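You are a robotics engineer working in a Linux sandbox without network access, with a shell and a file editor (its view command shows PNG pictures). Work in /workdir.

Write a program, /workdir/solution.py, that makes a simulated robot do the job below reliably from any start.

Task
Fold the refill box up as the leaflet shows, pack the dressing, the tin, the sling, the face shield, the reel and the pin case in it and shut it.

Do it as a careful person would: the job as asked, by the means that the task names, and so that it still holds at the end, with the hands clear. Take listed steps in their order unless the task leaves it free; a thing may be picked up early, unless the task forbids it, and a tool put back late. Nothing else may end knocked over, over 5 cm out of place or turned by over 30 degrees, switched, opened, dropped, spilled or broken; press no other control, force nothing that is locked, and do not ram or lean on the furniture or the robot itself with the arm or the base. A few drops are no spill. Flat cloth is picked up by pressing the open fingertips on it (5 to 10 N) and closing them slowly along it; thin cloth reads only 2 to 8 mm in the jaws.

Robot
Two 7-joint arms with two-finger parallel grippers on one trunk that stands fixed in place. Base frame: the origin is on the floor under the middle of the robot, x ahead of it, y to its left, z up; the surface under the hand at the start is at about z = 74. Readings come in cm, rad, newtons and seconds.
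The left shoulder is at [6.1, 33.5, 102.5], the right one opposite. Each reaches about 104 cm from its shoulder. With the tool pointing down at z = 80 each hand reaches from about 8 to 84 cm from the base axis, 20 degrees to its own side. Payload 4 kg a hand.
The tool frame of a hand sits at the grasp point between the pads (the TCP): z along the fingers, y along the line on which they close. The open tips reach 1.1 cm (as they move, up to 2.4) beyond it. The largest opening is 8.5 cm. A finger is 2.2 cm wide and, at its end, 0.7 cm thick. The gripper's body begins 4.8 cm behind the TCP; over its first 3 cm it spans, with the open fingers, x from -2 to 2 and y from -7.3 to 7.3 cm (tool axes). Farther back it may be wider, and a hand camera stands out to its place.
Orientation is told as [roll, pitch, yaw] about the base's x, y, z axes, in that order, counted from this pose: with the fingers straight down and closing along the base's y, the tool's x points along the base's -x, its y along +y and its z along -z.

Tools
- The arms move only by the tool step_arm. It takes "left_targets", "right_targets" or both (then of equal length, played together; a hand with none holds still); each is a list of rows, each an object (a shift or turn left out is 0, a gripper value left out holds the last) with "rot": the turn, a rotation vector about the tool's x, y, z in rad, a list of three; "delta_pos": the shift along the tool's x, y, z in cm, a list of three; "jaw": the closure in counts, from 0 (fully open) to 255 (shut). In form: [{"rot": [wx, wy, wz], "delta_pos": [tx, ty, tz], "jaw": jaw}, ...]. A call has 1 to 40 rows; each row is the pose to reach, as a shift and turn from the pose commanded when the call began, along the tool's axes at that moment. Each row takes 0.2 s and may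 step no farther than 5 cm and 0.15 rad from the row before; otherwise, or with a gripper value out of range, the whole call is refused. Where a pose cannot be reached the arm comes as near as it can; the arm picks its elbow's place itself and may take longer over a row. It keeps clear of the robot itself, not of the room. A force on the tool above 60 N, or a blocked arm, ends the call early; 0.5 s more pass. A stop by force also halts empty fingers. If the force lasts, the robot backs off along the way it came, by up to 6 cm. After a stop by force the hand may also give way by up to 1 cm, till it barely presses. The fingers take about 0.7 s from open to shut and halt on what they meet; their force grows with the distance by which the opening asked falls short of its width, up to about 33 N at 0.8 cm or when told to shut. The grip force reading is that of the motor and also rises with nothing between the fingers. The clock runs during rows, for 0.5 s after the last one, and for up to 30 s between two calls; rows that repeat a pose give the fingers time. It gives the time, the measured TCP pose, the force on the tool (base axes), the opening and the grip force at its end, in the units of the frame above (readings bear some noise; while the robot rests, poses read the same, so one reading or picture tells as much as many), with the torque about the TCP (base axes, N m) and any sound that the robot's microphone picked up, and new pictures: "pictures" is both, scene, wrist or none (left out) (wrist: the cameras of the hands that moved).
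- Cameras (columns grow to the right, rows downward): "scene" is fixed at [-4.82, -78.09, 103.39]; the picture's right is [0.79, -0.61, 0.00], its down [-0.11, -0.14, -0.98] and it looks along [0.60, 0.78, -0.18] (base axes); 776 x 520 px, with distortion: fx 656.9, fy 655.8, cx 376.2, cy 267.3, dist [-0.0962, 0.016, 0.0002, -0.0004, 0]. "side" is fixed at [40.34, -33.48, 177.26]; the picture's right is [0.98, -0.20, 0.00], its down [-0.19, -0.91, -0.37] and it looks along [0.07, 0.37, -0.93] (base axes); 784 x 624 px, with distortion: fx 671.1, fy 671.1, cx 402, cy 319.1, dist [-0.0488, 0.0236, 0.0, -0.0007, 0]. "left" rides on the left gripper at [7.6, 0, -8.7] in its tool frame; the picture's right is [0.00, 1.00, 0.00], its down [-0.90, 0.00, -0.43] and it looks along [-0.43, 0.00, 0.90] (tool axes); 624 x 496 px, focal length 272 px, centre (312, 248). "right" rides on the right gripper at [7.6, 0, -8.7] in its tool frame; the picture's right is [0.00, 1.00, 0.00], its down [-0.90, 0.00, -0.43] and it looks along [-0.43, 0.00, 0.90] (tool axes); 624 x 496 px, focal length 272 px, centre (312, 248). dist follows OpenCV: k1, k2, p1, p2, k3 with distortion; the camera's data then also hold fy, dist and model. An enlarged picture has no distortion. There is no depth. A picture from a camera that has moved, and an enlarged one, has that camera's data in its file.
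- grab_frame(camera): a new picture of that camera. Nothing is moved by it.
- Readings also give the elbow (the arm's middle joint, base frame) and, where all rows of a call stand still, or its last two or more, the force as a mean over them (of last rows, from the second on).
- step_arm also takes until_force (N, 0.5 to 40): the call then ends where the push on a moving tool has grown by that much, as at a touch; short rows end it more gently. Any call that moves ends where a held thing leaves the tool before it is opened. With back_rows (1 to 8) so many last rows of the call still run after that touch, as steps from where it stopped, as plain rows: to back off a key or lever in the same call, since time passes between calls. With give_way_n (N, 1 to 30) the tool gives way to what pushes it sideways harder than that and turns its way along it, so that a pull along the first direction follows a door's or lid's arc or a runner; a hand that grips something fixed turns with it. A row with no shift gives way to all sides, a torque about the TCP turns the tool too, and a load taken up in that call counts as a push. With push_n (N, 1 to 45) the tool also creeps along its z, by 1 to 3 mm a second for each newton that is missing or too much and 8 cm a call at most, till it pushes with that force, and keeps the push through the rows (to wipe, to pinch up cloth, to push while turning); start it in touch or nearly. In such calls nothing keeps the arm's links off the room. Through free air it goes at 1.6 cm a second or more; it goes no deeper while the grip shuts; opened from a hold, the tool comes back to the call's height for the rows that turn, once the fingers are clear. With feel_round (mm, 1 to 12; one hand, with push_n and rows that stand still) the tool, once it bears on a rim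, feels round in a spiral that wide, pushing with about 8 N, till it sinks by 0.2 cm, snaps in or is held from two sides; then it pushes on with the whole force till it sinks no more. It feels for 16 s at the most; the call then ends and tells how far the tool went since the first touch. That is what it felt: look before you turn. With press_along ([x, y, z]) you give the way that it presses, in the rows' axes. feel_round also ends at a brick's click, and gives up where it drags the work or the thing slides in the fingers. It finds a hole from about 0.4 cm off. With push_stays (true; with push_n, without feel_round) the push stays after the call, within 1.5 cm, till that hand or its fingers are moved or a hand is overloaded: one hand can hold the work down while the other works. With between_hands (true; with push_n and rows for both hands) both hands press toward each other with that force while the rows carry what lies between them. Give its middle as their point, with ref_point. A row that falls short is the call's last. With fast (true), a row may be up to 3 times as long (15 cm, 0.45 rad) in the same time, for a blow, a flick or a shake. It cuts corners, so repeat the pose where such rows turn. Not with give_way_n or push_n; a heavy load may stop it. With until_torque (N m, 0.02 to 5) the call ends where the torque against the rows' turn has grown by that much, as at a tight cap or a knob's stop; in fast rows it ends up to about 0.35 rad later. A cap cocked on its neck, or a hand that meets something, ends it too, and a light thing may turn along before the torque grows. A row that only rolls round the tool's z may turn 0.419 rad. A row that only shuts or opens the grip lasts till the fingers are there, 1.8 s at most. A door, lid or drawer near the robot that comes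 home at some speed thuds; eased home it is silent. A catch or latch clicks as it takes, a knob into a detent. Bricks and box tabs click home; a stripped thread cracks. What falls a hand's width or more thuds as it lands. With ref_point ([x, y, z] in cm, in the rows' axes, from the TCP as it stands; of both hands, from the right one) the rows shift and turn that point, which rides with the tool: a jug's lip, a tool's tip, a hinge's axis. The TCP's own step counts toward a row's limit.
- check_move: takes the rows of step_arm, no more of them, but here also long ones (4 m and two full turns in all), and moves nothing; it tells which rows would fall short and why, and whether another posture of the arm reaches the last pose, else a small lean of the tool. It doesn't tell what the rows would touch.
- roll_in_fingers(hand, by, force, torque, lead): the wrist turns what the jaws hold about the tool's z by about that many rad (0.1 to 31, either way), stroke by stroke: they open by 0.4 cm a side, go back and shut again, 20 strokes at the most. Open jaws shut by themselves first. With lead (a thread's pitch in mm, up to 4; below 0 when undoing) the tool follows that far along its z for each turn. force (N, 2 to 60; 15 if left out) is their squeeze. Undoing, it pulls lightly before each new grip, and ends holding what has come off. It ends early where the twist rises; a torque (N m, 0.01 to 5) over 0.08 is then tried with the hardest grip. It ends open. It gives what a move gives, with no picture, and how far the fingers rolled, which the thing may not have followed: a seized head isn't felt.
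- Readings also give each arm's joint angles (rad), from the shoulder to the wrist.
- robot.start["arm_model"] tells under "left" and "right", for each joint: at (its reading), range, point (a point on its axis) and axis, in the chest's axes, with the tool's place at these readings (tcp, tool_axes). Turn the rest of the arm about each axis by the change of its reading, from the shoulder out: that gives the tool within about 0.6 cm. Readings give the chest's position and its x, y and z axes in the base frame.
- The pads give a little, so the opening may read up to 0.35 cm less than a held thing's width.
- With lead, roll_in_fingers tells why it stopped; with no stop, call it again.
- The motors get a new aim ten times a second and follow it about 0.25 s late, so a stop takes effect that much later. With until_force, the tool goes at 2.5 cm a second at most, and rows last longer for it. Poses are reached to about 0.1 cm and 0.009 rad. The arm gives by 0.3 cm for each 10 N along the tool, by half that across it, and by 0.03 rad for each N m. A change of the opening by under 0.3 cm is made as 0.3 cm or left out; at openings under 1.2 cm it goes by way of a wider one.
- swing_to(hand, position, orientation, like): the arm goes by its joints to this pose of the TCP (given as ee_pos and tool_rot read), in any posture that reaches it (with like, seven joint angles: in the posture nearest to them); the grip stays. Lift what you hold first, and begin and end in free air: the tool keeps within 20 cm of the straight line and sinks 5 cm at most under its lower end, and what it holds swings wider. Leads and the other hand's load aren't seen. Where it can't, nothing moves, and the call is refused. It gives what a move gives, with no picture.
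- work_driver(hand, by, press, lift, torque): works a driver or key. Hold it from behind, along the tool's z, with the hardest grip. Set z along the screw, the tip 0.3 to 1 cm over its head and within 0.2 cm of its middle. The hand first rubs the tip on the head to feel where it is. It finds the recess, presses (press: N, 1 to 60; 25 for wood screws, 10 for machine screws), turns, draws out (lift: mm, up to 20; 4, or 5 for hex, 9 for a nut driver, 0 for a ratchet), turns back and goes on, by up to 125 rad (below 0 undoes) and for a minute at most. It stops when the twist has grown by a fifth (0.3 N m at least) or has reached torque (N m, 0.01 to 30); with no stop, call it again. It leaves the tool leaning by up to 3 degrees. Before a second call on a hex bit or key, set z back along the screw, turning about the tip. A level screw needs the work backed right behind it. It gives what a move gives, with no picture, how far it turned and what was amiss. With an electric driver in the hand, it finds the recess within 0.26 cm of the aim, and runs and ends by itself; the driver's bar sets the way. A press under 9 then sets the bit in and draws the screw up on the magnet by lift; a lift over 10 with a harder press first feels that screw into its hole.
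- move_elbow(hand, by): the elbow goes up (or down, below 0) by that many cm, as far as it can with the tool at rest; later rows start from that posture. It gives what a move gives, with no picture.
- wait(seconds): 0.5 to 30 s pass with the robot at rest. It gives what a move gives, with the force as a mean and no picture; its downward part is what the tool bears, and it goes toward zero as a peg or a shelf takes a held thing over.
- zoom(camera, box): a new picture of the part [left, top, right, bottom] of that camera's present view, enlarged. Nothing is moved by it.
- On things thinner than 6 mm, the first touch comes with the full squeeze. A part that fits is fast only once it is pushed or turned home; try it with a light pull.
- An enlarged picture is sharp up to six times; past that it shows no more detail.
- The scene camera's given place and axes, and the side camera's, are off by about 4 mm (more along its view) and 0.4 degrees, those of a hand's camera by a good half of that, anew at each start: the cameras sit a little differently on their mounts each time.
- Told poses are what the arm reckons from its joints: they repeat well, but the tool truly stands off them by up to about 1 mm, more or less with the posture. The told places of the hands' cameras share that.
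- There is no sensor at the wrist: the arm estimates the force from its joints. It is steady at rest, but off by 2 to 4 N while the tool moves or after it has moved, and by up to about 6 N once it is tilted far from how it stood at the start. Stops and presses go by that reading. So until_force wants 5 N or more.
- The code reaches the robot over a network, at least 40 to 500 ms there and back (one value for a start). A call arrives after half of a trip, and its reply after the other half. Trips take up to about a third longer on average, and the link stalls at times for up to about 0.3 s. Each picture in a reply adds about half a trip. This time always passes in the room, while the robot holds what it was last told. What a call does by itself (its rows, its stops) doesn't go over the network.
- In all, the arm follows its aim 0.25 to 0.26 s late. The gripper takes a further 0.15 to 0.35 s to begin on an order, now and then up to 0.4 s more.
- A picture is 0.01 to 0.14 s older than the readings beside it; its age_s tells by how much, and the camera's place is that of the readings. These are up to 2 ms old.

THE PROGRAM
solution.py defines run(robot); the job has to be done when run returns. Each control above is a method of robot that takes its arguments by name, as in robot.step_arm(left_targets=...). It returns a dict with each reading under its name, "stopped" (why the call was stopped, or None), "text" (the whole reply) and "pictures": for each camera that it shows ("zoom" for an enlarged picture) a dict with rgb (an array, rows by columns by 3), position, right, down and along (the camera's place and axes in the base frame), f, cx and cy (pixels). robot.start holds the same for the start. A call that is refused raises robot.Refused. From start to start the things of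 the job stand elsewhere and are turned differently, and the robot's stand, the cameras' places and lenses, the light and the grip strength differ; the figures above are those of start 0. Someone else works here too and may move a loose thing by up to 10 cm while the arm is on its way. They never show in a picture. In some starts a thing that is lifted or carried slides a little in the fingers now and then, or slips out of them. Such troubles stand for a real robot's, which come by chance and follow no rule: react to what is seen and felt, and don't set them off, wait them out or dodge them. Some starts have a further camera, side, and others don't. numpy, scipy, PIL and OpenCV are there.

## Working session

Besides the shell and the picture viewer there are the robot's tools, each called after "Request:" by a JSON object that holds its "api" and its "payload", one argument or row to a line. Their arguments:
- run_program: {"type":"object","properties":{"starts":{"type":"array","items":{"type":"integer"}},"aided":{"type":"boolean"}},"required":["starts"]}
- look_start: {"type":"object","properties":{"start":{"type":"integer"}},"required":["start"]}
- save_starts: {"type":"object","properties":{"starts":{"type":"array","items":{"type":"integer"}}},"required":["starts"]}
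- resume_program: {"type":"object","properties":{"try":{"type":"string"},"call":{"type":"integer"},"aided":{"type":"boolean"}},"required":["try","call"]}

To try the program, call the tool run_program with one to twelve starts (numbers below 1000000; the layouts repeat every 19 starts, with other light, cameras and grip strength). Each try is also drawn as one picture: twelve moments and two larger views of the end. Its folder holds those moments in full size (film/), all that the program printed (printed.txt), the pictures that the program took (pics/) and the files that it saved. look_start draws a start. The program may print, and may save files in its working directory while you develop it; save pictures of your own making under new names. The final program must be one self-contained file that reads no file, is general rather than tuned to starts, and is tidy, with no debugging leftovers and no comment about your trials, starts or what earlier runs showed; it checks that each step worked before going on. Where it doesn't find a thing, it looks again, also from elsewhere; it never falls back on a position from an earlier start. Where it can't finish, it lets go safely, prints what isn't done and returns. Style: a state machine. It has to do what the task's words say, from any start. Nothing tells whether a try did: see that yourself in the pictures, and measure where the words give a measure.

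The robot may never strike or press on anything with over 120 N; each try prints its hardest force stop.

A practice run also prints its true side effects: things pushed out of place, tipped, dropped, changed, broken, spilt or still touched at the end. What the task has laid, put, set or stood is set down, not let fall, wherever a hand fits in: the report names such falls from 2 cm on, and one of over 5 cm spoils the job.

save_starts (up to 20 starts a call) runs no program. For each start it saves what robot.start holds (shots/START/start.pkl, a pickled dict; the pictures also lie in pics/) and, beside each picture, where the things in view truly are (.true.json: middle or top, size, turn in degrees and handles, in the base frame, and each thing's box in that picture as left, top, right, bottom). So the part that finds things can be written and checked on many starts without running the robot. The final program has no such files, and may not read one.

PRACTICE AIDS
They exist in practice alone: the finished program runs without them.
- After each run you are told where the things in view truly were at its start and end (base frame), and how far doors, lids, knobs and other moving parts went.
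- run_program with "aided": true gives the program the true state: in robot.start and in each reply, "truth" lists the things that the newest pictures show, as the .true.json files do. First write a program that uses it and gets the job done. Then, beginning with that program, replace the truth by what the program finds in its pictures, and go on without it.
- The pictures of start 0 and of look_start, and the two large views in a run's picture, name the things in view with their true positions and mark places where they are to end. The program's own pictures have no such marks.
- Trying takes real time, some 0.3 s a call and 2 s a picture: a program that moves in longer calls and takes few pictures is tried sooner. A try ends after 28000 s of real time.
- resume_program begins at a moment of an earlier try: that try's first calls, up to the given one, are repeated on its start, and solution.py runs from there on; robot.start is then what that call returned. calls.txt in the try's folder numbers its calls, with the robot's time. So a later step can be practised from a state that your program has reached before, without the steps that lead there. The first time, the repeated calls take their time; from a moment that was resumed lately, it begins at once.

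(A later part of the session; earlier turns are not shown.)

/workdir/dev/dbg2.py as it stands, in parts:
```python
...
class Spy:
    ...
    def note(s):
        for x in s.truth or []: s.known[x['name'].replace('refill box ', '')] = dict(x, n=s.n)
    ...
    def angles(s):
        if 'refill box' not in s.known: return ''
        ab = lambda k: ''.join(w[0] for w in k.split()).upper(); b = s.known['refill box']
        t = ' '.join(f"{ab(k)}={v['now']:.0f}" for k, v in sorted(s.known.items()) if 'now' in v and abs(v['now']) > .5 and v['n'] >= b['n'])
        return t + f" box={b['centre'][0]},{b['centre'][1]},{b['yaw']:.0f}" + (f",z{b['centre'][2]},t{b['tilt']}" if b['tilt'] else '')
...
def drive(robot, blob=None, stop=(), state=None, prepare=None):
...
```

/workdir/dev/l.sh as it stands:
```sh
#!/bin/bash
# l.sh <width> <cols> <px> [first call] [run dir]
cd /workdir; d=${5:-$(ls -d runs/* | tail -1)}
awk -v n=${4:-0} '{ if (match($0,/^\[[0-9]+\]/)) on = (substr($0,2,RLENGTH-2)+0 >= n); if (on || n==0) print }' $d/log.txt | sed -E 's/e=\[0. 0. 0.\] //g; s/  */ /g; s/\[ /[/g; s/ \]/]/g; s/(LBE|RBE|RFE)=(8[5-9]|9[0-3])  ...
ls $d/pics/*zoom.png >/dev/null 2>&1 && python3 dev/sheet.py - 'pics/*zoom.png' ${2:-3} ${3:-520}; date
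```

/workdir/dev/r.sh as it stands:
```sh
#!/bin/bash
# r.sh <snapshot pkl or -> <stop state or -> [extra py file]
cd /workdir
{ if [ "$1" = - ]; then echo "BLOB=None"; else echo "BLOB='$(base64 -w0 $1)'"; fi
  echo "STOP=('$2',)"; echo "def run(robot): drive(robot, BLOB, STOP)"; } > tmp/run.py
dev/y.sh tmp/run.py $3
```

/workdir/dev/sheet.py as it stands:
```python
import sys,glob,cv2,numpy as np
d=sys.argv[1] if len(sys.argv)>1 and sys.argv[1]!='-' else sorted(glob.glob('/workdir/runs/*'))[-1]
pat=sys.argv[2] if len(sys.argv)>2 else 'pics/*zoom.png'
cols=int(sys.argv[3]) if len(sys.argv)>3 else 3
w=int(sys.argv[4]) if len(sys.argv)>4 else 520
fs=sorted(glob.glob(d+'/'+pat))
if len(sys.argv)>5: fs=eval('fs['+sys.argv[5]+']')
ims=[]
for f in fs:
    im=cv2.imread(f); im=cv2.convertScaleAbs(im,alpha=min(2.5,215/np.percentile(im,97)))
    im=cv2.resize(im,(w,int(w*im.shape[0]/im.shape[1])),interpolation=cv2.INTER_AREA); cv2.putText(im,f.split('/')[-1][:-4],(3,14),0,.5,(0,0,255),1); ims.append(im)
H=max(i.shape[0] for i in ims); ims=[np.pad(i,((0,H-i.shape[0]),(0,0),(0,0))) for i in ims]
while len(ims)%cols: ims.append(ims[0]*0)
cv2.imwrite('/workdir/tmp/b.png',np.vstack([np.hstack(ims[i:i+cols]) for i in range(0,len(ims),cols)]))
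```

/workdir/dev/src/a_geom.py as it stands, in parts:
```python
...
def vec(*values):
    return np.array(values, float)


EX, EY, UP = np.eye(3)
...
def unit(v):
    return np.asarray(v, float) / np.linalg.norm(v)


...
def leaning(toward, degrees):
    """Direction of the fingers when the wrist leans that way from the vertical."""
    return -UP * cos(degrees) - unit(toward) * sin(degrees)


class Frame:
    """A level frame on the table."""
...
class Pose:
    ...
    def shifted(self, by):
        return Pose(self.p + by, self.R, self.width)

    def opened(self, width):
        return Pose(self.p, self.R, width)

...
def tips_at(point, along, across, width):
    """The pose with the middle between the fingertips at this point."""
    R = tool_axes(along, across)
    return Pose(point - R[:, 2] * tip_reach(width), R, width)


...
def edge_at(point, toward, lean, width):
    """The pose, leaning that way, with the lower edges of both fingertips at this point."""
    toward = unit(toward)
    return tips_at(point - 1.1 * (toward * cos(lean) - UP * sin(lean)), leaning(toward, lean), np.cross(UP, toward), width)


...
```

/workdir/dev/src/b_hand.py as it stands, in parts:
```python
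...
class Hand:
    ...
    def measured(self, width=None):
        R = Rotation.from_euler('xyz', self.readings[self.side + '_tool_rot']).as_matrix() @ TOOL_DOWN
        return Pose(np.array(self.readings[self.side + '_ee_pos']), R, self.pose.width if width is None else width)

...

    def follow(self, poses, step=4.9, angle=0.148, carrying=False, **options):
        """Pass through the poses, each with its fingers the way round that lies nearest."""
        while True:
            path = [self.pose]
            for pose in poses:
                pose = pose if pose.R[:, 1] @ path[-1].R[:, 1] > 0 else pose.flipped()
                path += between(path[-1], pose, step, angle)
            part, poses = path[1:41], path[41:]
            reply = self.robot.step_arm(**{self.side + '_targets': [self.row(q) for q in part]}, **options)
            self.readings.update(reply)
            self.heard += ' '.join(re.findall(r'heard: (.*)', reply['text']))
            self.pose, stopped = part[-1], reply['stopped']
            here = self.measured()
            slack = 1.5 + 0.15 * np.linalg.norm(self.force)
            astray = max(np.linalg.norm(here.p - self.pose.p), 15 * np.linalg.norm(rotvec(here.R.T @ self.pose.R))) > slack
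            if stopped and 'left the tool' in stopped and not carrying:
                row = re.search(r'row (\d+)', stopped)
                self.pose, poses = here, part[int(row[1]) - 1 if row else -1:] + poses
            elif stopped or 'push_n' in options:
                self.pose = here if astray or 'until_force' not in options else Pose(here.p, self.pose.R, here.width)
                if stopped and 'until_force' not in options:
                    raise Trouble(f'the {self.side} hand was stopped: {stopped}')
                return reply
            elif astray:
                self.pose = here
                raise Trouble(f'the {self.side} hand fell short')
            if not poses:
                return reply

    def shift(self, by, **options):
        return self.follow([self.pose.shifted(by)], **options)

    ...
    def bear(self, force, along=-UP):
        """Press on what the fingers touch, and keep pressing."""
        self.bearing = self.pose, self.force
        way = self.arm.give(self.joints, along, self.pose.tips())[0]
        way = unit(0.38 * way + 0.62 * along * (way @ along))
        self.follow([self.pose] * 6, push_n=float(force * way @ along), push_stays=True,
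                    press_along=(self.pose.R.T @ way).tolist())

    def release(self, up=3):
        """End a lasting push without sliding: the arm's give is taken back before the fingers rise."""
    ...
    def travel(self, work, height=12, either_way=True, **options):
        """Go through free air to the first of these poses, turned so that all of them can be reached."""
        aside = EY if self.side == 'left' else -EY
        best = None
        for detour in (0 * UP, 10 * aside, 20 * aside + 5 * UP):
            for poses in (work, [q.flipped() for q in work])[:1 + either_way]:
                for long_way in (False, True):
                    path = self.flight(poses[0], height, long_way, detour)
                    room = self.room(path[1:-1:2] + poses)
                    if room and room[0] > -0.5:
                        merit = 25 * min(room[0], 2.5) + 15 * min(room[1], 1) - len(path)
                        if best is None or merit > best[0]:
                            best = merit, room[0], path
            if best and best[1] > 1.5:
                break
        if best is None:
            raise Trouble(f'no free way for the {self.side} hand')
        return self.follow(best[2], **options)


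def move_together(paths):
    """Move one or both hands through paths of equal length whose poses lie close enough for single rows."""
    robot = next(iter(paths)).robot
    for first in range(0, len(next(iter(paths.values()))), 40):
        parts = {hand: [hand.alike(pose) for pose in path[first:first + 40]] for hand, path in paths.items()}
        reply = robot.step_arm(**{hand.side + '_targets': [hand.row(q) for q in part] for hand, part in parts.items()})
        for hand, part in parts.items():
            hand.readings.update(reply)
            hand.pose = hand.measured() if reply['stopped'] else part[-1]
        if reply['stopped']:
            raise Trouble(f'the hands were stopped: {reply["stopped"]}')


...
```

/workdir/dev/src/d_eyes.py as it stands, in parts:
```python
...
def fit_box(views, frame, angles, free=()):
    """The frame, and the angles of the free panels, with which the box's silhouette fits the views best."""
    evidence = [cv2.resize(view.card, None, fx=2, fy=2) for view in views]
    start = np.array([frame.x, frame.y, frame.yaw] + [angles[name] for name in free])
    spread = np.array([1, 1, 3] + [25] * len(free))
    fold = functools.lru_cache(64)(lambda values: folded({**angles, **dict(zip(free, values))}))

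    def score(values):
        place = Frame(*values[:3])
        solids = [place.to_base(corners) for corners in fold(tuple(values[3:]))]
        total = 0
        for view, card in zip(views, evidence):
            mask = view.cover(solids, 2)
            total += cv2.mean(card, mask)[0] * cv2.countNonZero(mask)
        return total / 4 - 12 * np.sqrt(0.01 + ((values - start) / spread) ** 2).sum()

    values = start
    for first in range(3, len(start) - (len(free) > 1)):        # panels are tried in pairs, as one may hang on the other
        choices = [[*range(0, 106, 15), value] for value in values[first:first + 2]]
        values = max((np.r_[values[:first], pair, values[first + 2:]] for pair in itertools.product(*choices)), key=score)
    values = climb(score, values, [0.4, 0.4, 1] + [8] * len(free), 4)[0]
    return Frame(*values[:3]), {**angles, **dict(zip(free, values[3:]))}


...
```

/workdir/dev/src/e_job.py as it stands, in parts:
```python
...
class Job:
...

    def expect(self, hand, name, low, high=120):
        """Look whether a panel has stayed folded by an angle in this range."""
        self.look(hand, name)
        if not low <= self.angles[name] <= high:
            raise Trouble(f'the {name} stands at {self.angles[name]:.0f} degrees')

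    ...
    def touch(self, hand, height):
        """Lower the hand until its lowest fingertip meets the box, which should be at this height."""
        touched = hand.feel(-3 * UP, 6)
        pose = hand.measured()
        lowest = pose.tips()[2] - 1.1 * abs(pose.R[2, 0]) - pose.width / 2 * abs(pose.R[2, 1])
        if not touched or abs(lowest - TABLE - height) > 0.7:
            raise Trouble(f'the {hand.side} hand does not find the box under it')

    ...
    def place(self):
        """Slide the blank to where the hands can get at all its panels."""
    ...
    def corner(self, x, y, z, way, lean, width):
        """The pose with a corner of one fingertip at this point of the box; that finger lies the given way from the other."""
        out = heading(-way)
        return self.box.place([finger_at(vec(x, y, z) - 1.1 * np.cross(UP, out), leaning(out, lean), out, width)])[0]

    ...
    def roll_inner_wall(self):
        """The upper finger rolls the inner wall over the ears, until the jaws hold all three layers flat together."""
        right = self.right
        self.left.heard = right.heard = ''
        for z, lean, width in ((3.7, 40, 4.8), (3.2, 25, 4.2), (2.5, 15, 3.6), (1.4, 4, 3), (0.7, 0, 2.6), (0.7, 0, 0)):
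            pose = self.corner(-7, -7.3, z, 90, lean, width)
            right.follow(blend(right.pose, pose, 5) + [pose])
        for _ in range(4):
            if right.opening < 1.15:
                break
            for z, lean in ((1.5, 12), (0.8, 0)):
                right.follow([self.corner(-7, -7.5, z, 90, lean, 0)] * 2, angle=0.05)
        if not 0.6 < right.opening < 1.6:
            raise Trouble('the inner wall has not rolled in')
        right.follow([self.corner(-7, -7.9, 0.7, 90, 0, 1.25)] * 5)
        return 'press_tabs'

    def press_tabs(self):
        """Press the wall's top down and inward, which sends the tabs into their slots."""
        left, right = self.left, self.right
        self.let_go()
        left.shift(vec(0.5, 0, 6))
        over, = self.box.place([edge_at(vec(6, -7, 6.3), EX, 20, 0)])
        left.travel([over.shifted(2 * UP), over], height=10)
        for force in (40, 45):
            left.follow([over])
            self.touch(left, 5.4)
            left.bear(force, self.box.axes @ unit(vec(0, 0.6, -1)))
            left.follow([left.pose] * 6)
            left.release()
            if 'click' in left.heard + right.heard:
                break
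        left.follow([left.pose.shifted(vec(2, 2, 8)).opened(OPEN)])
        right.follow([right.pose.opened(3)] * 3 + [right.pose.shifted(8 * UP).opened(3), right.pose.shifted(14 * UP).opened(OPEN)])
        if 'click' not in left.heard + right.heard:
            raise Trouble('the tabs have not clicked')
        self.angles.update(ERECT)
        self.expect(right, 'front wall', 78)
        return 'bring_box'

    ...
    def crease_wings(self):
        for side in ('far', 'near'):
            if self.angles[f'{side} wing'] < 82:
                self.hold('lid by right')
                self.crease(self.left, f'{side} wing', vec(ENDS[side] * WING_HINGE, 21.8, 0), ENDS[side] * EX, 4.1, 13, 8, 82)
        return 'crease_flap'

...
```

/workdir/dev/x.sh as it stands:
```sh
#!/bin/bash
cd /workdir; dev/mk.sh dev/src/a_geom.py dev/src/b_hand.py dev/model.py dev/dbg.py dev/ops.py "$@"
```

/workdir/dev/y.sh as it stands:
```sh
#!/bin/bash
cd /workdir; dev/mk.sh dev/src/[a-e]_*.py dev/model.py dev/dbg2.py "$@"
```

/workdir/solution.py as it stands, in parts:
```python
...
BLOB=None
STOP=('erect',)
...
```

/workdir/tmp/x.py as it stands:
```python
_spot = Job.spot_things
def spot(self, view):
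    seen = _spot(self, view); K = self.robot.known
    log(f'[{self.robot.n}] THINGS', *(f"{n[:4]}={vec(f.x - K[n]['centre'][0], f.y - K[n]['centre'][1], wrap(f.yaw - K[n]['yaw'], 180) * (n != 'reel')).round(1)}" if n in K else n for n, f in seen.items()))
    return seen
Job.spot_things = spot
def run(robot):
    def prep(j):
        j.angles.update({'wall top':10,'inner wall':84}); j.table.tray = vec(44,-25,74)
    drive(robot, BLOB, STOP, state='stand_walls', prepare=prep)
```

Request:
{"api": "resume_program", "payload": {
  "try": "050_start1",
  "call": 119,
  "aided": true
}}

```text
start 1: the program ran to its end; ended at 348 s after 55 calls; force stops 0; side effects: none; picture: runs/059_start1/film.png
truly, at the start (base frame, cm): refill box middle [38.1, 17.8, 74.1], turned -86.0 degrees; dressing middle [53.8, -25.0, 75.3], turned -60.0 degrees; refill box inside top [38.3, 17.8, 74.3], turned -86.0 degrees; tin middle [49.4, -16.8, 75.3], turned -67.0 degrees; sling middle [46.2, -29.1, 75.4], turned -57.0 degrees; face shield middle [38.7, -33.2, 75.3], turned -65.0 degrees; reel middle [41.8, -20.8, 75.2], turned -64.0 degrees; pin case middle [34.2, -24.9, 75.2], turned -61.0 degrees; refill box right lid wing middle [58.9, 7.0, 74.1], turned to 0.0 degrees (shut 90.0, open 0.0); refill box right back ear middle [49.0, 5.4, 74.1], turned to 0.0 degrees (shut 90.0, open 0.0); refill box lid middle [57.8, 19.1, 74.1], turned to 0.0 degrees (shut 90.0, open 0.0); refill box back wall middle [48.2, 18.5, 74.1], turned to -0.0 degrees (shut 90.0, open 0.0); refill box right side middle [38.9, 4.7, 74.1], turned to 0.0 degrees (shut 90.0, open 0.0); refill box lid flap middle [67.0, 19.6, 74.1], turned to 0.0 degrees (shut 90.0, open 0.0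); refill tray middle [44.0, -25.0, 74.6], turned -62.0 degrees; refill box left lid wing middle [57.4, 31.1, 74.1], turned to 0.0 degrees (shut 90.0, open 0.0)
truly, at the end (base frame, cm): refill box middle [46.3, 14.5, 74.2], turned 1.0 degrees; dressing middle [53.8, -25.0, 75.3], turned -60.0 degrees; refill box inside top [46.2, 14.7, 74.3], turned 1.0 degrees; tin middle [49.4, -16.8, 75.3], turned -67.0 degrees; sling middle [46.2, -29.1, 75.4], turned -57.0 degrees; face shield middle [38.7, -33.2, 75.3], turned -65.0 degrees; reel middle [41.8, -20.8, 75.2], turned -64.0 degrees; pin case middle [34.2, -24.9, 75.2], turned -61.0 degrees; refill box left front ear middle [36.8, 6.9, 77.8], turned to 86.4 degrees (shut 90.0, open 0.0); refill box right side middle [58.3, 14.6, 76.2], turned to 56.4 degrees (shut 90.0, open 0.0); refill box inner wall middle [46.4, 5.4, 79.9], turned to 73.5 degrees (shut 90.0, open 0.0); refill box right front ear middle [55.9, 7.1, 77.8], turned to 86.4 degrees (shut 90.0, open 0.0); refill box right back ear middle [55.9, 22.0, 77.7], turned to 89.3 degrees (shut 90.0, open 0.0); refill box wall top middle [46.4, 3.5, 78.2], turned to 22.6 degrees (shut 90.0, open 0.0); refill box left side middle [34.2, 14.3, 76.2], turned to 56.4 degrees (shut 90.0, open 0.0); refill box front wall middle [46.4, 5.2, 76.0], turned to 49.5 degrees (shut 90.0, open 0.0)
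truly, parts that move: refill box right lid wing turns from 90 (shut) to 0 (open) degrees: 0 at the start, 0 to 0 on the way, 0 at the end; refill box right back ear turns from 90 (shut) to 0 (open) degrees: 0 at the start, 0 to 89.5 on the way, 89.3 at the end; refill box lid turns from 90 (shut) to 0 (open) degrees: 0 at the start, 0 to 0 on the way, -0 at the end; refill box back wall turns from 90 (shut) to 0 (open) degrees: -0 at the start, -0 to -0 on the way, 0 at the end; refill box right side turns from 90 (shut) to 0 (open) degrees: 0 at the start, 0 to 92 on the way, 56.4 at the end; refill box lid flap turns from 90 (shut) to 0 (open) degrees: 0 at the start, 0 to 0.1 on the way, 0.1 at the end; refill box left lid wing turns from 90 (shut) to 0 (open) degrees: 0 at the start, 0 to 0 on the way, 0 at the end; refill box left front ear turns from 90 (shut) to 0 (open) degrees: 89.6 at the start, 85.3 to 91.3 on the way, 86.4 at the end
```

```bash
cd /workdir && dev/l.sh 200 3 520 155
```

```text
[155] drive/roll_inner_wall |r e=[0.2 -0.01 1.76] F=[-5. -10.3 27.4] w=3.40 g=15 z=3.16 FW=90 IW=108 LFE=91 LS=83 RS=92 WT=18 box=47.1,17.1,-1
[156] drive/roll_inner_wall |r e=[0.27 -0.04 1.65] F=[-4.2 -10.1 26.1] w=2.92 g=13 z=2.35 FW=90 IW=114 LFE=91 LS=85 RS=92 WT=29 box=47.1,17.1,-1
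[157] drive/roll_inner_wall |r e=[0.34 0.29 0.56] F=[1.8 2.1 5.6] w=1.00 g=34 z=1.22 FW=91 IW=125 LFE=90 LS=87 RS=92 WT=53 box=47.1,17.1,-1
[158] drive/roll_inner_wall |r e=[0.13 0.29 0.22] F=[1.5 5.1 0.2] w=1.24 g=2 z=0.91 FW=90 IW=122 LFE=90 LS=88 RS=92 WT=53 box=47.0,17.1,-1
[158] STATE press_tabs FW=90 IW=122 LFE=90 LS=88 RS=92 WT=53 box=47.0,17.1,-1
 (159 step_arm) stopped in row 2 (left hand): the held thing left the tool; the commanded pose is now the measured one
[160] let_go/release |l e=[0.05 -0.01 0.06] F=[-0.5 0.9 1.5] w=8.47 g=0 z=3.22 FW=90 IW=122 LFE=90 LS=88 RS=89 WT=52 box=47.0,16.9,0
[161] press_tabs/shift |l e=[-0.2 0.02 -0.12] F=[0.4 0.9 2.2] w=8.47 g=0 z=9.10 FW=90 IW=122 LFE=90 LS=88 RS=89 WT=52 box=47.0,16.8,0
[162] travel/travel |l e=[-0.09 0.03 -0.05] F=[0.1 -0.7 -0.3] w=0.00 g=28 z=8.25 FW=90 IW=122 LFE=90 LS=88 RS=89 WT=52 box=47.0,16.8,0
[163] drive/press_tabs |l e=[-0.18 0.05 -0.04] F=[0. -0.8 -0.5] w=0.00 g=28 z=6.26 FW=90 IW=122 LFE=90 LS=88 RS=89 WT=52 box=47.0,16.8,0
[164] feel/shift |l F=[-0.8 -1.6 0.6] w=0.00 g=28 z=5.53 FW=90 IW=122 LFE=90 LS=88 RS=89 WT=52 box=47.0,16.8,0
[165] press_tabs/bear |l F=[-1.2 -0.7 0.3] w=0.00 g=28 z=2.82 FW=90 IW=120 LFE=90 LS=88 RS=88 WT=54 box=47.1,16.9,0
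[166] drive/press_tabs |l e=[-0.02 0.45 -0.58] F=[0.4 -2.2 0.2] w=0.00 g=27 z=2.24 FW=90 IW=120 LFE=90 LS=88 RS=88 WT=54 box=47.1,16.9,0
[167] press_tabs/release |l e=[0.07 -0.12 0.23] F=[-1.3 -1. -0.7] w=0.00 g=28 z=5.47 FW=90 IW=120 LFE=90 LS=88 RS=88 WT=54 box=47.1,16.9,0
[168] drive/press_tabs |l e=[0.07 0.07 -0.08] F=[0.7 0.7 -1.2] w=0.00 g=28 z=6.22 FW=90 IW=120 LFE=90 LS=88 RS=88 WT=54 box=47.1,16.9,0
[169] feel/shift |l F=[0.6 -1.2 0.1] w=0.00 g=28 z=5.54 FW=90 IW=120 LFE=90 LS=88 RS=88 WT=54 box=47.1,16.9,0
[170] press_tabs/bear |l F=[-1.3 -0.5 0.4] w=0.00 g=27 z=2.67 FW=90 IW=120 LFE=90 LS=88 RS=88 WT=54 box=47.1,16.9,0
[171] drive/press_tabs |l e=[0.02 0.47 -0.51] F=[-1.8 -0.7 0.4] w=0.00 g=28 z=2.16 FW=90 IW=120 LFE=90 LS=88 RS=88 WT=54 box=47.1,16.9,0
[172] press_tabs/release |l e=[-0.14 -0.04 0.12] F=[-0.6 -0.4 -0.9] w=0.00 g=28 z=5.28 FW=90 IW=120 LFE=90 LS=88 RS=88 WT=54 box=47.1,16.9,0
[173] drive/press_tabs |l e=[0.05 0.01 0.1] F=[-0.7 -0.2 0.5] w=8.52 g=0 z=14.57 FW=90 IW=120 LFE=90 LS=88 RS=88 WT=54 box=47.1,16.9,0
[174] drive/press_tabs |r e=[0.19 0.11 0.16] F=[-1.8 1.1 -0.8] w=8.47 g=0 z=16.14 FW=50 IW=74 LFE=86 LS=56 RS=56 WT=23 box=46.3,14.5,1
Traceback (most recent call last):
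 File "solution.py", line 1468, in drive
 state = j.step(state) if hasattr(j, 'step') else getattr(j, state)()
 ~~~~~~~~~~~~~~~~~^^
 File "solution.py", line 1127, in press_tabs
 raise Trouble('the tabs have not clicked')
<run_path>.Trouble: the tabs have not clicked

[174] EXC |l e=[0.06 0.01 0.01] F=[-0.4 0. 0.4] w=8.52 g=0 z=14.48 |r e=[0.19 0.11 0.16] F=[-1.8 1.1 -0.8] w=8.47 g=0 z=16.14 FW=50 IW=74 LFE=86 LS=56 RS=56 WT=23 box=46.3,14.5,1
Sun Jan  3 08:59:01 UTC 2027
```

```bash
cd /workdir && python3 - <<'E'
p='dev/src/e_job.py'; s=open(p).read()
s=s.replace("over, = self.box.place([edge_at(vec(6, -7, 6.3), EX, 20, 0)])","over, = self.box.place([tips_at(vec(6, -7.5, 6.5), leaning(EX, 20), EX, 0)])")
s=s.replace("""            self.touch(left, 5.4)
            left.bear(force, self.box.axes @ unit(vec(0, 0.6, -1)))
            left.follow([left.pose] * 6)
            left.release()
""","""            self.touch(left, 5.5)
            left.shift(-0.4 * UP)
            left.bear(force, self.box.axes @ unit(vec(0, 0.6, -1)))
            left.heard += str(self.robot.wait(seconds=2)['text'])
            left.release()
""")
s=s.replace("left.heard += str(self.robot.wait(seconds=2)['text'])","left.wait(2)")
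open(p,'w').write(s)
p='dev/src/b_hand.py'; s=open(p).read()
s=s.replace("""            self.readings.update(reply)
            self.heard += ' '.join(re.findall(r'heard: (.*)', reply['text']))
""","""            self.note(reply)
""")
s=s.replace("""    def follow(self, poses""","""    def note(self, reply):
        self.readings.update(reply)
        self.heard += ' '.join(re.findall(r'heard: (.*)', reply['text']))

    def wait(self, seconds):
        self.note(self.robot.wait(seconds=seconds))

    def follow(self, poses""")
s=s.replace("""            hand.readings.update(reply)
""","""            hand.note(reply)
""")
open(p,'w').write(s)
E
sed -i "s/drive(robot, BLOB, STOP, state='stand_walls', prepare=prep)/drive(robot, BLOB, STOP)/" tmp/x.py; dev/r.sh runs/059_start1/s158.pkl - tmp/x.py
```

```text
(no output)
```

Request:
{"api": "resume_program", "payload": {
  "try": "059_start1",
  "call": 158,
  "aided": true
}}

```text
start 1: the program ran to its end; ended at 351 s after 18 calls; force stops 0; side effects: none; picture: runs/060_start1/film.png
truly, at the start (base frame, cm): refill box middle [38.1, 17.8, 74.1], turned -86.0 degrees; dressing middle [53.8, -25.0, 75.3], turned -60.0 degrees; refill box inside top [38.3, 17.8, 74.3], turned -86.0 degrees; tin middle [49.4, -16.8, 75.3], turned -67.0 degrees; sling middle [46.2, -29.1, 75.4], turned -57.0 degrees; face shield middle [38.7, -33.2, 75.3], turned -65.0 degrees; reel middle [41.8, -20.8, 75.2], turned -64.0 degrees; pin case middle [34.2, -24.9, 75.2], turned -61.0 degrees; refill box right lid wing middle [58.9, 7.0, 74.1], turned to 0.0 degrees (shut 90.0, open 0.0); refill box right back ear middle [49.0, 5.4, 74.1], turned to 0.0 degrees (shut 90.0, open 0.0); refill box lid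 middle [57.8, 19.1, 74.1], turned to 0.0 degrees (shut 90.0, open 0.0); refill box back wall middle [48.2, 18.5, 74.1], turned to -0.0 degrees (shut 90.0, open 0.0); refill box right side middle [38.9, 4.7, 74.1], turned to 0.0 degrees (shut 90.0, open 0.0); refill box lid flap middle [67.0, 19.6, 74.1], turned to 0.0 degrees (shut 90.0, open 0.0); refill tray middle [44.0, -25.0, 74.6], turned -62.0 degrees; refill box left lid wing middle [57.4, 31.1, 74.1], turned to 0.0 degrees (shut 90.0, open 0.0)
truly, at the end (base frame, cm): refill box middle [46.6, 14.3, 74.1], turned 2.0 degrees; dressing middle [53.8, -25.0, 75.3], turned -60.0 degrees; refill box inside top [46.6, 14.4, 74.3], turned 2.0 degrees; tin middle [49.4, -16.8, 75.3], turned -67.0 degrees; sling middle [46.2, -29.1, 75.4], turned -57.0 degrees; face shield middle [38.7, -33.2, 75.3], turned -65.0 degrees; reel middle [41.8, -20.8, 75.2], turned -64.0 degrees; pin case middle [34.2, -24.9, 75.2], turned -61.0 degrees; refill box left front ear middle [37.4, 6.5, 77.8], turned to 88.1 degrees (shut 90.0, open 0.0); refill box inner wall middle [47.0, 5.3, 79.8], turned to 67.1 degrees (shut 90.0, open 0.0); refill box right front ear middle [56.4, 7.2, 77.8], turned to 88.0 degrees (shut 90.0, open 0.0); refill box right side middle [58.6, 14.7, 76.2], turned to 57.1 degrees (shut 90.0, open 0.0); refill box left side middle [34.6, 13.8, 76.2], turned to 57.0 degrees (shut 90.0, open 0.0); refill box wall top middle [47.0, 3.3, 78.2], turned to 30.7 degrees (shut 90.0, open 0.0); refill box right back ear middle [56.0, 22.0, 77.7], turned to 89.3 degrees (shut 90.0, open 0.0); refill box front wall middle [47.0, 5.0, 76.0], turned to 49.1 degrees (shut 90.0, open 0.0)
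truly, parts that move: refill box right lid wing turns from 90 (shut) to 0 (open) degrees: 0 at the start, 0 to 0 on the way, 0 at the end; refill box right back ear turns from 90 (shut) to 0 (open) degrees: 0 at the start, 0 to 89.5 on the way, 89.3 at the end; refill box lid turns from 90 (shut) to 0 (open) degrees: 0 at the start, 0 to 0 on the way, -0 at the end; refill box back wall turns from 90 (shut) to 0 (open) degrees: -0 at the start, -0 to -0 on the way, 0 at the end; refill box right side turns from 90 (shut) to 0 (open) degrees: 0 at the start, 0 to 92 on the way, 57.1 at the end; refill box lid flap turns from 90 (shut) to 0 (open) degrees: 0 at the start, 0 to 0.1 on the way, 0.1 at the end; refill box left lid wing turns from 90 (shut) to 0 (open) degrees: 0 at the start, 0 to 0 on the way, 0 at the end; refill box left front ear turns from 90 (shut) to 0 (open) degrees: 89.6 at the start, 85.3 to 91.3 on the way, 88.1 at the end
```

```bash
cd /workdir && dev/l.sh 200 3 520 163
```

```text
[163] drive/press_tabs |l e=[-0.04 0.14 -0.] F=[-0.7 0.3 0.] w=0.00 g=30 z=6.50 FW=90 IW=122 LFE=90 LS=88 RS=89 WT=52 box=47.0,16.8,0
[164] feel/shift |l F=[-1. -0.2 1.2] w=0.00 g=31 z=5.69 FW=90 IW=122 LFE=90 LS=88 RS=89 WT=52 box=47.0,16.8,0
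[165] press_tabs/shift |l e=[-0.01 0.03 0.32] F=[-0.3 -0.5 4.9] w=0.00 g=31 z=5.61 FW=90 IW=122 LFE=90 LS=88 RS=89 WT=52 box=47.0,16.8,0
[166] press_tabs/bear |l F=[-5.3 -13.3 36.8] w=0.00 g=28 z=5.35 FW=91 IW=107 LFE=90 LS=88 RS=89 WT=69 box=47.1,16.9,0
[168] press_tabs/release |l e=[-0.31 -0.01 -0.93] F=[0.1 -0.3 -2.7] w=0.00 g=30 z=7.45 FW=90 IW=115 LFE=90 LS=88 RS=88 WT=60 box=47.1,16.9,0
[169] drive/press_tabs |l e=[0.07 0.01 0.06] F=[-0.2 -0.1 -0.6] w=0.00 g=31 z=6.56 FW=90 IW=116 LFE=90 LS=88 RS=88 WT=59 box=47.1,16.9,0
[170] feel/shift |l F=[-1. 0.4 1.7] w=0.00 g=30 z=5.62 FW=90 IW=116 LFE=90 LS=88 RS=88 WT=59 box=47.1,16.9,0
[171] press_tabs/shift |l e=[0.02 0. 0.34] F=[-2.2 1.1 6.8] w=0.00 g=31 z=5.56 FW=90 IW=116 LFE=90 LS=88 RS=88 WT=59 box=47.1,16.9,0
[172] press_tabs/bear |l F=[-6.2 -15.2 41.] w=0.00 g=27 z=5.38 FW=91 IW=107 LFE=90 LS=88 RS=88 WT=69 box=47.1,16.9,0
[174] press_tabs/release |l e=[-0.26 -0.07 -0.91] F=[-0.6 -1. -0.4] w=0.00 g=31 z=7.49 FW=90 IW=114 LFE=90 LS=88 RS=88 WT=61 box=47.1,16.9,0
[175] drive/press_tabs |l e=[0.04 0.08 0.02] F=[-0.5 -1.2 -0.4] w=8.52 g=0 z=15.26 FW=90 IW=115 LFE=90 LS=88 RS=88 WT=60 box=47.1,16.9,0
[176] drive/press_tabs |r e=[0.16 0.1 0.13] F=[-0.6 -0.1 -2.1] w=8.52 g=0 z=16.13 FW=49 IW=67 LFE=88 LS=57 RS=57 WT=31 box=46.6,14.3,2
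Traceback (most recent call last):
 File "solution.py", line 1475, in drive
 state = j.step(state) if hasattr(j, 'step') else getattr(j, state)()
 ~~~~~~~~~~~~~~~~~^^
 File "solution.py", line 1134, in press_tabs
 raise Trouble('the tabs have not clicked')
<run_path>.Trouble: the tabs have not clicked

[176] EXC |l e=[0.03 0.07 -0.02] F=[-0.6 -1.2 -0.6] w=8.52 g=0 z=15.22 |r e=[0.16 0.1 0.13] F=[-0.6 -0.1 -2.1] w=8.52 g=0 z=16.13 FW=49 IW=67 LFE=88 LS=57 RS=57 WT=31 box=46.6,14.3,2
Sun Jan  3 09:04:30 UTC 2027
```

```bash
cd /workdir && python3 - <<'E'
p='dev/src/e_job.py'; s=open(p).read()
s=s.replace("""        right.follow([self.corner(-7, -7.9, 0.7, 90, 0, 1.25)] * 5)
        return 'press_tabs'""","""        return 'press_tabs'""")
a=s.index("        over, = self.box.place([tips_at(vec(6, -7.5"); b=s.index("        left.follow([left.pose.shifted(vec(2, 2, 8))")
s=s[:a]+"""        over, = self.box.place([tips_at(vec(6, -7.5, 6.5), leaning(EX, 20), EX, 0)])
        left.travel([over.shifted(2 * UP), over], height=10)
        left.follow([over])
        self.touch(left, 5.5)
        left.shift(-0.4 * UP)
        left.bear(44, self.box.axes @ unit(vec(0, 0.6, -1)))
        shut = right.pose
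        for pull in (0.6, 1, 0.2):
            right.follow([shut.shifted(-pull * self.box.axes[:, 1]).opened(1.3)] * 12)
            if 'click' in left.heard + right.heard:
                break
            right.follow([shut] * 6)
        right.wait(2)
        right.follow([shut.opened(1.5)] * 3)
        left.release()
"""+s[b:]
open(p,'w').write(s)
E
dev/r.sh runs/059_start1/s158.pkl - tmp/x.py
cat > tmp/x2.py <<'E'
def run(robot):
    def prep(j):
        j.robot.n = 157; j.right.pose = j.corner(-7, -7.3, 0.7, 90, 0, 0)
    drive(robot, BLOB, STOP, prepare=prep)
E
cat tmp/x.py tmp/x2.py > tmp/x3.py; dev/r.sh runs/059_start1/s158.pkl - tmp/x3.py
```

```text
(no output)
```

Request:
{"api": "resume_program", "payload": {
  "try": "059_start1",
  "call": 157,
  "aided": true
}}

```text
start 1: the program ran to its end; ended at 400 s after 43 calls; force stops 0; side effects: rf lid is still touched; picture: runs/061_start1/film.png
truly, at the start (base frame, cm): refill box middle [38.1, 17.8, 74.1], turned -86.0 degrees; dressing middle [53.8, -25.0, 75.3], turned -60.0 degrees; refill box inside top [38.3, 17.8, 74.3], turned -86.0 degrees; tin middle [49.4, -16.8, 75.3], turned -67.0 degrees; sling middle [46.2, -29.1, 75.4], turned -57.0 degrees; face shield middle [38.7, -33.2, 75.3], turned -65.0 degrees; reel middle [41.8, -20.8, 75.2], turned -64.0 degrees; pin case middle [34.2, -24.9, 75.2], turned -61.0 degrees; refill box right lid wing middle [58.9, 7.0, 74.1], turned to 0.0 degrees (shut 90.0, open 0.0); refill box right back ear middle [49.0, 5.4, 74.1], turned to 0.0 degrees (shut 90.0, open 0.0); refill box lid middle [57.8, 19.1, 74.1], turned to 0.0 degrees (shut 90.0, open 0.0); refill box back wall middle [48.2, 18.5, 74.1], turned to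 -0.0 degrees (shut 90.0, open 0.0); refill box right side middle [38.9, 4.7, 74.1], turned to 0.0 degrees (shut 90.0, open 0.0); refill box lid flap middle [67.0, 19.6, 74.1], turned to 0.0 degrees (shut 90.0, open 0.0); refill tray middle [44.0, -25.0, 74.6], turned -62.0 degrees; refill box left lid wing middle [57.4, 31.1, 74.1], turned to 0.0 degrees (shut 90.0, open 0.0)
truly, at the end (base frame, cm): refill box middle [47.3, 12.3, 74.2], turned 0.0 degrees; dressing middle [53.8, -25.0, 75.3], turned -60.0 degrees; refill box inside top [47.3, 12.4, 74.3], turned 0.0 degrees; tin middle [49.4, -16.8, 75.3], turned -67.0 degrees; sling middle [46.2, -29.1, 75.4], turned -57.0 degrees; face shield middle [38.7, -33.2, 75.3], turned -65.0 degrees; reel middle [41.8, -20.8, 75.2], turned -64.0 degrees; pin case middle [34.2, -24.9, 75.2], turned -61.0 degrees; refill box back wall middle [47.2, 22.4, 74.1], turned to -0.1 degrees (shut 90.0, open 0.0); refill box lid middle [47.1, 32.0, 74.1], turned to 0.1 degrees (shut 90.0, open 0.0); refill box right back ear middle [55.2, 19.7, 76.6], turned to 89.4 degrees (shut 90.0, open 0.0); refill box left back ear middle [39.3, 19.6, 76.6], turned to 89.4 degrees (shut 90.0, open 0.0); refill box right lid wing middle [57.2, 32.4, 76.0], turned to 94.3 degrees (shut 90.0, open 0.0); refill box left lid wing middle [35.1, 32.2, 74.2], turned to 0.2 degrees (shut 90.0, open 0.0); refill box lid flap middle [47.1, 41.2, 74.2], turned to 0.1 degrees (shut 90.0, open 0.0); refill box right side middle [58.0, 12.4, 76.6], turned to 89.1 degrees (shut 90.0, open 0.0)
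truly, parts that move: refill box right lid wing turns from 90 (shut) to 0 (open) degrees: 0 at the start, 0 to 171.5 on the way, 94.3 at the end; refill box right back ear turns from 90 (shut) to 0 (open) degrees: 0 at the start, 0 to 89.5 on the way, 89.4 at the end; refill box lid turns from 90 (shut) to 0 (open) degrees: 0 at the start, 0 to 0.1 on the way, 0.1 at the end; refill box back wall turns from 90 (shut) to 0 (open) degrees: -0 at the start, -0.1 to -0 on the way, -0.1 at the end; refill box right side turns from 90 (shut) to 0 (open) degrees: 0 at the start, 0 to 92 on the way, 89.1 at the end; refill box lid flap turns from 90 (shut) to 0 (open) degrees: 0 at the start, 0 to 0.1 on the way, 0.1 at the end; refill box left lid wing turns from 90 (shut) to 0 (open) degrees: 0 at the start, 0 to 0.2 on the way, 0.2 at the end; refill box left front ear turns from 90 (shut) to 0 (open) degrees: 89.6 at the start, 85.3 to 91.3 on the way, 89.6 at the end
```

```bash
cd /workdir && dev/l.sh 200 3 520 157
```

```text
[157] STATE press_tabs FW=91 IW=125 LFE=90 LS=87 RS=92 WT=53 box=47.1,17.1,-1
 (158 step_arm) stopped in row 2 (left hand): the held thing left the tool; the commanded pose is now the measured one
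[159] let_go/release |l e=[-0.05 0. -0.04] F=[0.1 -1.1 0.6] w=8.47 g=0 z=3.09 FW=91 IW=122 LFE=90 LS=88 RS=92 WT=58 box=47.0,17.1,0,z74.2,t1
[160] press_tabs/shift |l e=[0.03 0.02 0.04] F=[-0.6 0.5 0.1] w=8.47 g=0 z=9.13 FW=91 IW=122 LFE=90 LS=88 RS=92 WT=58 box=47.0,17.1,0,z74.2,t1
[161] travel/travel |l e=[0.05 -0.01 0.04] F=[-0.1 0. 1.3] w=0.00 g=28 z=8.54 FW=91 IW=121 LFE=90 LS=88 RS=92 WT=58 box=47.0,17.1,0
[162] drive/press_tabs |l e=[0.06 0.01 0.01] F=[1. -0.4 1.] w=0.00 g=28 z=6.51 FW=91 IW=121 LFE=90 LS=88 RS=92 WT=58 box=47.0,17.1,0
[163] feel/shift |l F=[0.1 0. 1.5] w=0.00 g=29 z=5.63 FW=91 IW=121 LFE=90 LS=88 RS=92 WT=58 box=47.0,17.1,0
[164] press_tabs/shift |l e=[0.02 0. 0.34] F=[-0.3 0.9 7.] w=0.00 g=28 z=5.57 FW=90 IW=121 LFE=90 LS=88 RS=92 WT=59 box=47.0,17.1,0
[165] press_tabs/bear |l F=[-5.3 -15.3 40.3] w=0.00 g=28 z=5.47 FW=90 IW=120 LFE=90 LS=88 RS=92 WT=59 box=47.1,17.1,0
 (166 step_arm) heard: click, click
[166] drive/press_tabs |r e=[0.22 0.25 0.47] F=[0.5 2.1 -0.5] w=1.32 g=1 z=1.14 FW=91 IW=91 LFE=90 LS=89 RS=91 WT=89 box=46.8,17.2,3
[168] drive/press_tabs |r e=[0.29 0.18 0.54] F=[1.3 -0.6 -0.7] w=1.60 g=1 z=1.21 FW=90 IW=90 LFE=90 LS=89 RS=91 WT=90 box=46.9,17.3,3
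[169] press_tabs/release |l e=[-0.39 -0.08 -1.05] F=[-0.3 0.5 -1.6] w=0.00 g=28 z=7.12 FW=89 IW=90 LFE=90 LS=89 RS=89 WT=89 box=46.6,17.4,3
[170] drive/press_tabs |l e=[-0.02 -0.07 -0.07] F=[-1.6 0. 0.6] w=8.47 g=0 z=14.78 FW=89 IW=90 LFE=90 LS=89 RS=89 WT=89 box=46.6,17.4,3
[171] drive/press_tabs |r e=[0.21 0.2 0.53] F=[-0.1 0.6 -1.5] w=8.52 g=0 z=16.49 FW=89 IW=90 LFE=90 LS=89 RS=89 WT=89 box=46.6,17.4,3
[172] LOOK [46.7 17.22 2.75] err [0.1 -0.18 -0.25] 0.99 603 front wall=92(89)
[172] STATE bring_box FW=89 IW=90 LFE=90 LS=89 RS=89 WT=89 box=46.6,17.4,3
[173] travel/travel |l e=[-0.06 0.01 -0.08] F=[0.6 -0.2 1.4] w=8.47 g=0 z=12.47 FW=89 IW=90 LFE=90 LS=89 WT=89 box=46.6,17.4,3
[174] travel/travel |r e=[0.31 0.14 0.56] F=[0.3 0.6 -1.2] w=8.52 g=0 z=13.12 FW=89 IW=90 RS=89 WT=89 box=46.6,17.4,3
[176] LOOK [46.65 17.32 2.69] err [0.05 -0.07 -0.31] 0.99 1817
[177] bring_box/slide |l e=[-0.02 -0.05 -0.13] F=[0.2 0.6 0.6] w=0.00 g=30 z=1.37 IW=90 WT=89 box=46.6,17.4,3
[178] bring_box/slide |r e=[0.36 0.2 0.54] F=[1.4 0.5 -1.7] w=0.00 g=30 z=2.04 FW=89 IW=90 RS=89 WT=89 box=46.6,17.4,3
[179] feel/shift |l F=[0.8 0.4 2.2] w=0.00 g=28 z=0.29 FW=89 IW=90 RS=89 WT=89 box=46.6,17.4,3
[180] feel/shift |r F=[0.2 -0.2 -1.3] w=0.00 g=28 z=0.29 FW=89 IW=90 RS=89 WT=89 box=46.7,17.5,3
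[184] LOOK [47.3 12.08 0.38] err [0. -0.12 0.38] 1.00 1810
[184] STATE crease_wings FW=89 IW=90 RS=89 WT=89 box=47.3,12.2,0
[185] travel/travel |l e=[0. -0.05 0.01] F=[0.6 -1.2 0.4] w=8.52 g=0 z=21.91 FW=89 IW=90 LS=89 RS=89 WT=89 box=47.3,12.2,0
[186] travel/travel |r e=[-0.02 0. 0.] F=[-1. -0.7 -2.1] w=8.52 g=0 z=11.01 RS=89 box=47.3,12.2,0
[187] LOOK [47.38 12.08 0.38] err [0.08 -0.12 0.38] 0.98 679
[188] crease_wings/hold |r e=[0.07 -0.01 -0.02] F=[0.4 1.4 -1.3] w=5.04 g=0 z=1.49 RS=89 box=47.3,12.2,0
[189] feel/shift |r F=[-2.4 0.4 -1.6] w=5.04 g=0 z=0.29 RS=89 box=47.3,12.2,0
[190] hold/bear |r F=[-5.2 -3.3 32.5] w=5.33 g=9 z=0.16 RS=89 box=47.3,12.2,0
[191] travel/travel |l e=[-0.11 -0.05 0.08] F=[-0.8 -0.7 1.3] w=8.52 g=0 z=12.09 RS=89 box=47.3,12.3,0
[192] LOOK [47.43 12.25 0.56] err [0.13 -0.05 0.56] 1.00 909
[193] raise_panel/lift |l e=[-0.1 -0.07 0.03] F=[0.9 0.3 0.3] w=8.52 g=0 z=1.24 RS=89 box=47.3,12.3,0
[194] feel/shift |l F=[0.6 -1.3 2.1] w=8.52 g=0 z=0.01 RS=89 box=47.3,12.3,0
[195] raise_panel/lift |l e=[0.87 0.14 0.23] F=[14.4 0.1 0.8] w=8.56 g=0 z=0.19 RLW=2 RS=89 box=47.3,12.3,0
[196] raise_panel/lift |l e=[0.74 0.15 0.26] F=[8.4 1.6 3.1] w=8.56 g=0 z=2.81 RLW=43 RS=89 box=47.3,12.3,0
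[197] crease/raise_panel |l e=[0.04 0.09 -0.01] F=[-0.3 -0.9 -0.4] w=8.52 g=0 z=0.11 RLW=18 RS=89 box=47.3,12.3,0
[198] crease/raise_panel |l e=[0.05 0.05 0.21] F=[-1.2 -0.1 5.] w=5.04 g=0 z=0.72 RLW=172 RS=89 box=47.3,12.3,0
[199] crease_wings/crease |l e=[0.03 0.05 -0.02] F=[-1.3 -0.1 0.1] w=8.52 g=0 z=13.99 RLW=94 RS=89 box=47.3,12.3,0
[200] LOOK [47.43 12.25 0.69] err [0.13 -0.05 0.69] 1.00 809 far wing=162(94)
Traceback (most recent call last):
 File "solution.py", line 1155, in crease_wings
 self.crease(self.left, f'{side} wing', vec(ENDS[side] * WING_HINGE, 21.8, 0), ENDS[side] * EX, 4.1, 13, 8, 82)
 ~~~~~~~~~~~^^^^^^^^^^^^^^^^^^^^^^^^^^^^^^^^^^^^^^^^^^^^^^^^^^^^^^^^^^^^^^^^^^^^^^^^^^^^^^^^^^^^^^^^^^^^^^^^^^^
 File "solution.py", line 986, in crease
 self.expect(hand, name, least)
 ~~~~~~~~~~~^^^^^^^^^^^^^^^^^^^
 File "solution.py", line 851, in expect
 raise Trouble(f'the {name} stands at {self.angles[name]:.0f} degrees')
<run_path>.Trouble: the far wing stands at 162 degrees

[200] EXC |l e=[0.03 0.05 -0.02] F=[-1.3 -0.1 0.1] w=8.52 g=0 z=13.99 |r e=[-0.08 0.02 0.] F=[-5.9 -2.1 33.4] w=5.33 g=10 z=0.15 RLW=94 RS=89 box=47.3,12.3,0
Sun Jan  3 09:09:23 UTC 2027
```

```bash
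cd /workdir && python3 - <<'E'
p='dev/src/e_job.py'; s=open(p).read()
s=s.replace("def expect(self, hand, name, low, high=120):","def expect(self, hand, name, least):")
s=s.replace("has stayed folded by an angle in this range","has stayed folded by this angle at least")
s=s.replace("if not low <= self.angles[name] <= high:","if self.angles[name] < least:")
s=s.replace("4.1, 13, 8, 82)","4.1, 13, 8, 75)").replace("wing'] < 82:","wing'] < 75:")
open(p,'w').write(s)
p='dev/src/d_eyes.py'; s=open(p).read()
s=s.replace("""        place = Frame(*values[:3])
        solids""","""        if np.abs(values[3:] - 47).max(initial=0) > 50:
            return -np.inf
        place = Frame(*values[:3])
        solids""")
s=s.replace("[*range(0, 106, 15), value]","[*range(0, 91, 15), value]")
open(p,'w').write(s)
p='dev/src/b_hand.py'; s=open(p).read()
s=s.replace("""        self.heard += ' '.join(re.findall(r'heard: (.*)', reply['text']))
""","""        self.heard += ' '.join(re.findall(r'heard: (.*)', reply['text']))
        if reply['stopped']:                    # a stop makes both hands stay where they are
            self.other.pose = self.other.measured()
""")
s=s.replace("""        aside = EY if self.side == 'left' else -EY
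""","""        if np.linalg.norm(self.measured().p - self.pose.p) > 0.25:
            self.pose = self.measured()
        aside = EY if self.side == 'left' else -EY
""")
open(p,'w').write(s)
E
dev/r.sh runs/061_start1/s184.pkl - tmp/x.py
```

```text
(no output)
```

Request:
{"api": "resume_program", "payload": {
  "try": "061_start1",
  "call": 184,
  "aided": true
}}

```text
start 1: the program ran to its end; ended at 495 s after 55 calls; force stops 0; side effects: none; picture: runs/062_start1/film.png
truly, at the start (base frame, cm): refill box middle [38.1, 17.8, 74.1], turned -86.0 degrees; dressing middle [53.8, -25.0, 75.3], turned -60.0 degrees; refill box inside top [38.3, 17.8, 74.3], turned -86.0 degrees; tin middle [49.4, -16.8, 75.3], turned -67.0 degrees; sling middle [46.2, -29.1, 75.4], turned -57.0 degrees; face shield middle [38.7, -33.2, 75.3], turned -65.0 degrees; reel middle [41.8, -20.8, 75.2], turned -64.0 degrees; pin case middle [34.2, -24.9, 75.2], turned -61.0 degrees; refill box right lid wing middle [58.9, 7.0, 74.1], turned to 0.0 degrees (shut 90.0, open 0.0); refill box right back ear middle [49.0, 5.4, 74.1], turned to 0.0 degrees (shut 90.0, open 0.0); refill box lid middle [57.8, 19.1, 74.1], turned to 0.0 degrees (shut 90.0, open 0.0); refill box back wall middle [48.2, 18.5, 74.1], turned to -0.0 degrees (shut 90.0, open 0.0); refill box right side middle [38.9, 4.7, 74.1], turned to 0.0 degrees (shut 90.0, open 0.0); refill box lid flap middle [67.0, 19.6, 74.1], turned to 0.0 degrees (shut 90.0, open 0.0); refill tray middle [44.0, -25.0, 74.6], turned -62.0 degrees; refill box left lid wing middle [57.4, 31.1, 74.1], turned to 0.0 degrees (shut 90.0, open 0.0)
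truly, at the end (base frame, cm): refill box middle [47.7, 12.5, 74.1], turned 1.0 degrees; dressing middle [53.8, -25.0, 75.3], turned -60.0 degrees; refill box inside top [47.7, 12.7, 74.3], turned 1.0 degrees; tin middle [49.4, -16.8, 75.3], turned -67.0 degrees; sling middle [46.2, -29.1, 75.4], turned -57.0 degrees; face shield middle [38.7, -33.2, 75.3], turned -65.0 degrees; reel middle [41.8, -20.8, 75.2], turned -64.0 degrees; pin case middle [34.2, -24.9, 75.2], turned -61.0 degrees; refill box wall top middle [47.7, 5.2, 79.1], turned to 88.6 degrees (shut 90.0, open 0.0); refill box front wall middle [47.7, 4.8, 76.6], turned to 89.4 degrees (shut 90.0, open 0.0); refill box inner wall middle [47.7, 5.6, 76.7], turned to 90.6 degrees (shut 90.0, open 0.0); refill box left front ear middle [40.0, 5.1, 76.6], turned to 89.6 degrees (shut 90.0, open 0.0); refill box lid flap middle [47.5, 35.4, 88.0], turned to 50.7 degrees (shut 90.0, open 0.0); refill box right side middle [58.4, 12.6, 76.6], turned to 89.1 degrees (shut 90.0, open 0.0); refill box left side middle [37.0, 12.4, 76.6], turned to 89.1 degrees (shut 90.0, open 0.0); refill box right back ear middle [55.5, 20.0, 76.6], turned to 89.4 degrees (shut 90.0, open 0.0)
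truly, parts that move: refill box right lid wing turns from 90 (shut) to 0 (open) degrees: 0 at the start, 0 to 171.9 on the way, 94.4 at the end; refill box right back ear turns from 90 (shut) to 0 (open) degrees: 0 at the start, 0 to 89.5 on the way, 89.4 at the end; refill box lid turns from 90 (shut) to 0 (open) degrees: 0 at the start, 0 to 12.1 on the way, 1.6 at the end; refill box back wall turns from 90 (shut) to 0 (open) degrees: -0 at the start, -0.9 to 36.8 on the way, 36.8 at the end; refill box right side turns from 90 (shut) to 0 (open) degrees: 0 at the start, 0 to 91.9 on the way, 89.1 at the end; refill box lid flap turns from 90 (shut) to 0 (open) degrees: 0 at the start, 0 to 96.7 on the way, 50.7 at the end; refill box left lid wing turns from 90 (shut) to 0 (open) degrees: 0 at the start, 0 to 172 on the way, 94.8 at the end; refill box inner wall turns from 90 (shut) to 0 (open) degrees: 121.9 at the start, 90.1 to 121.9 on the way, 90.6 at the end
```

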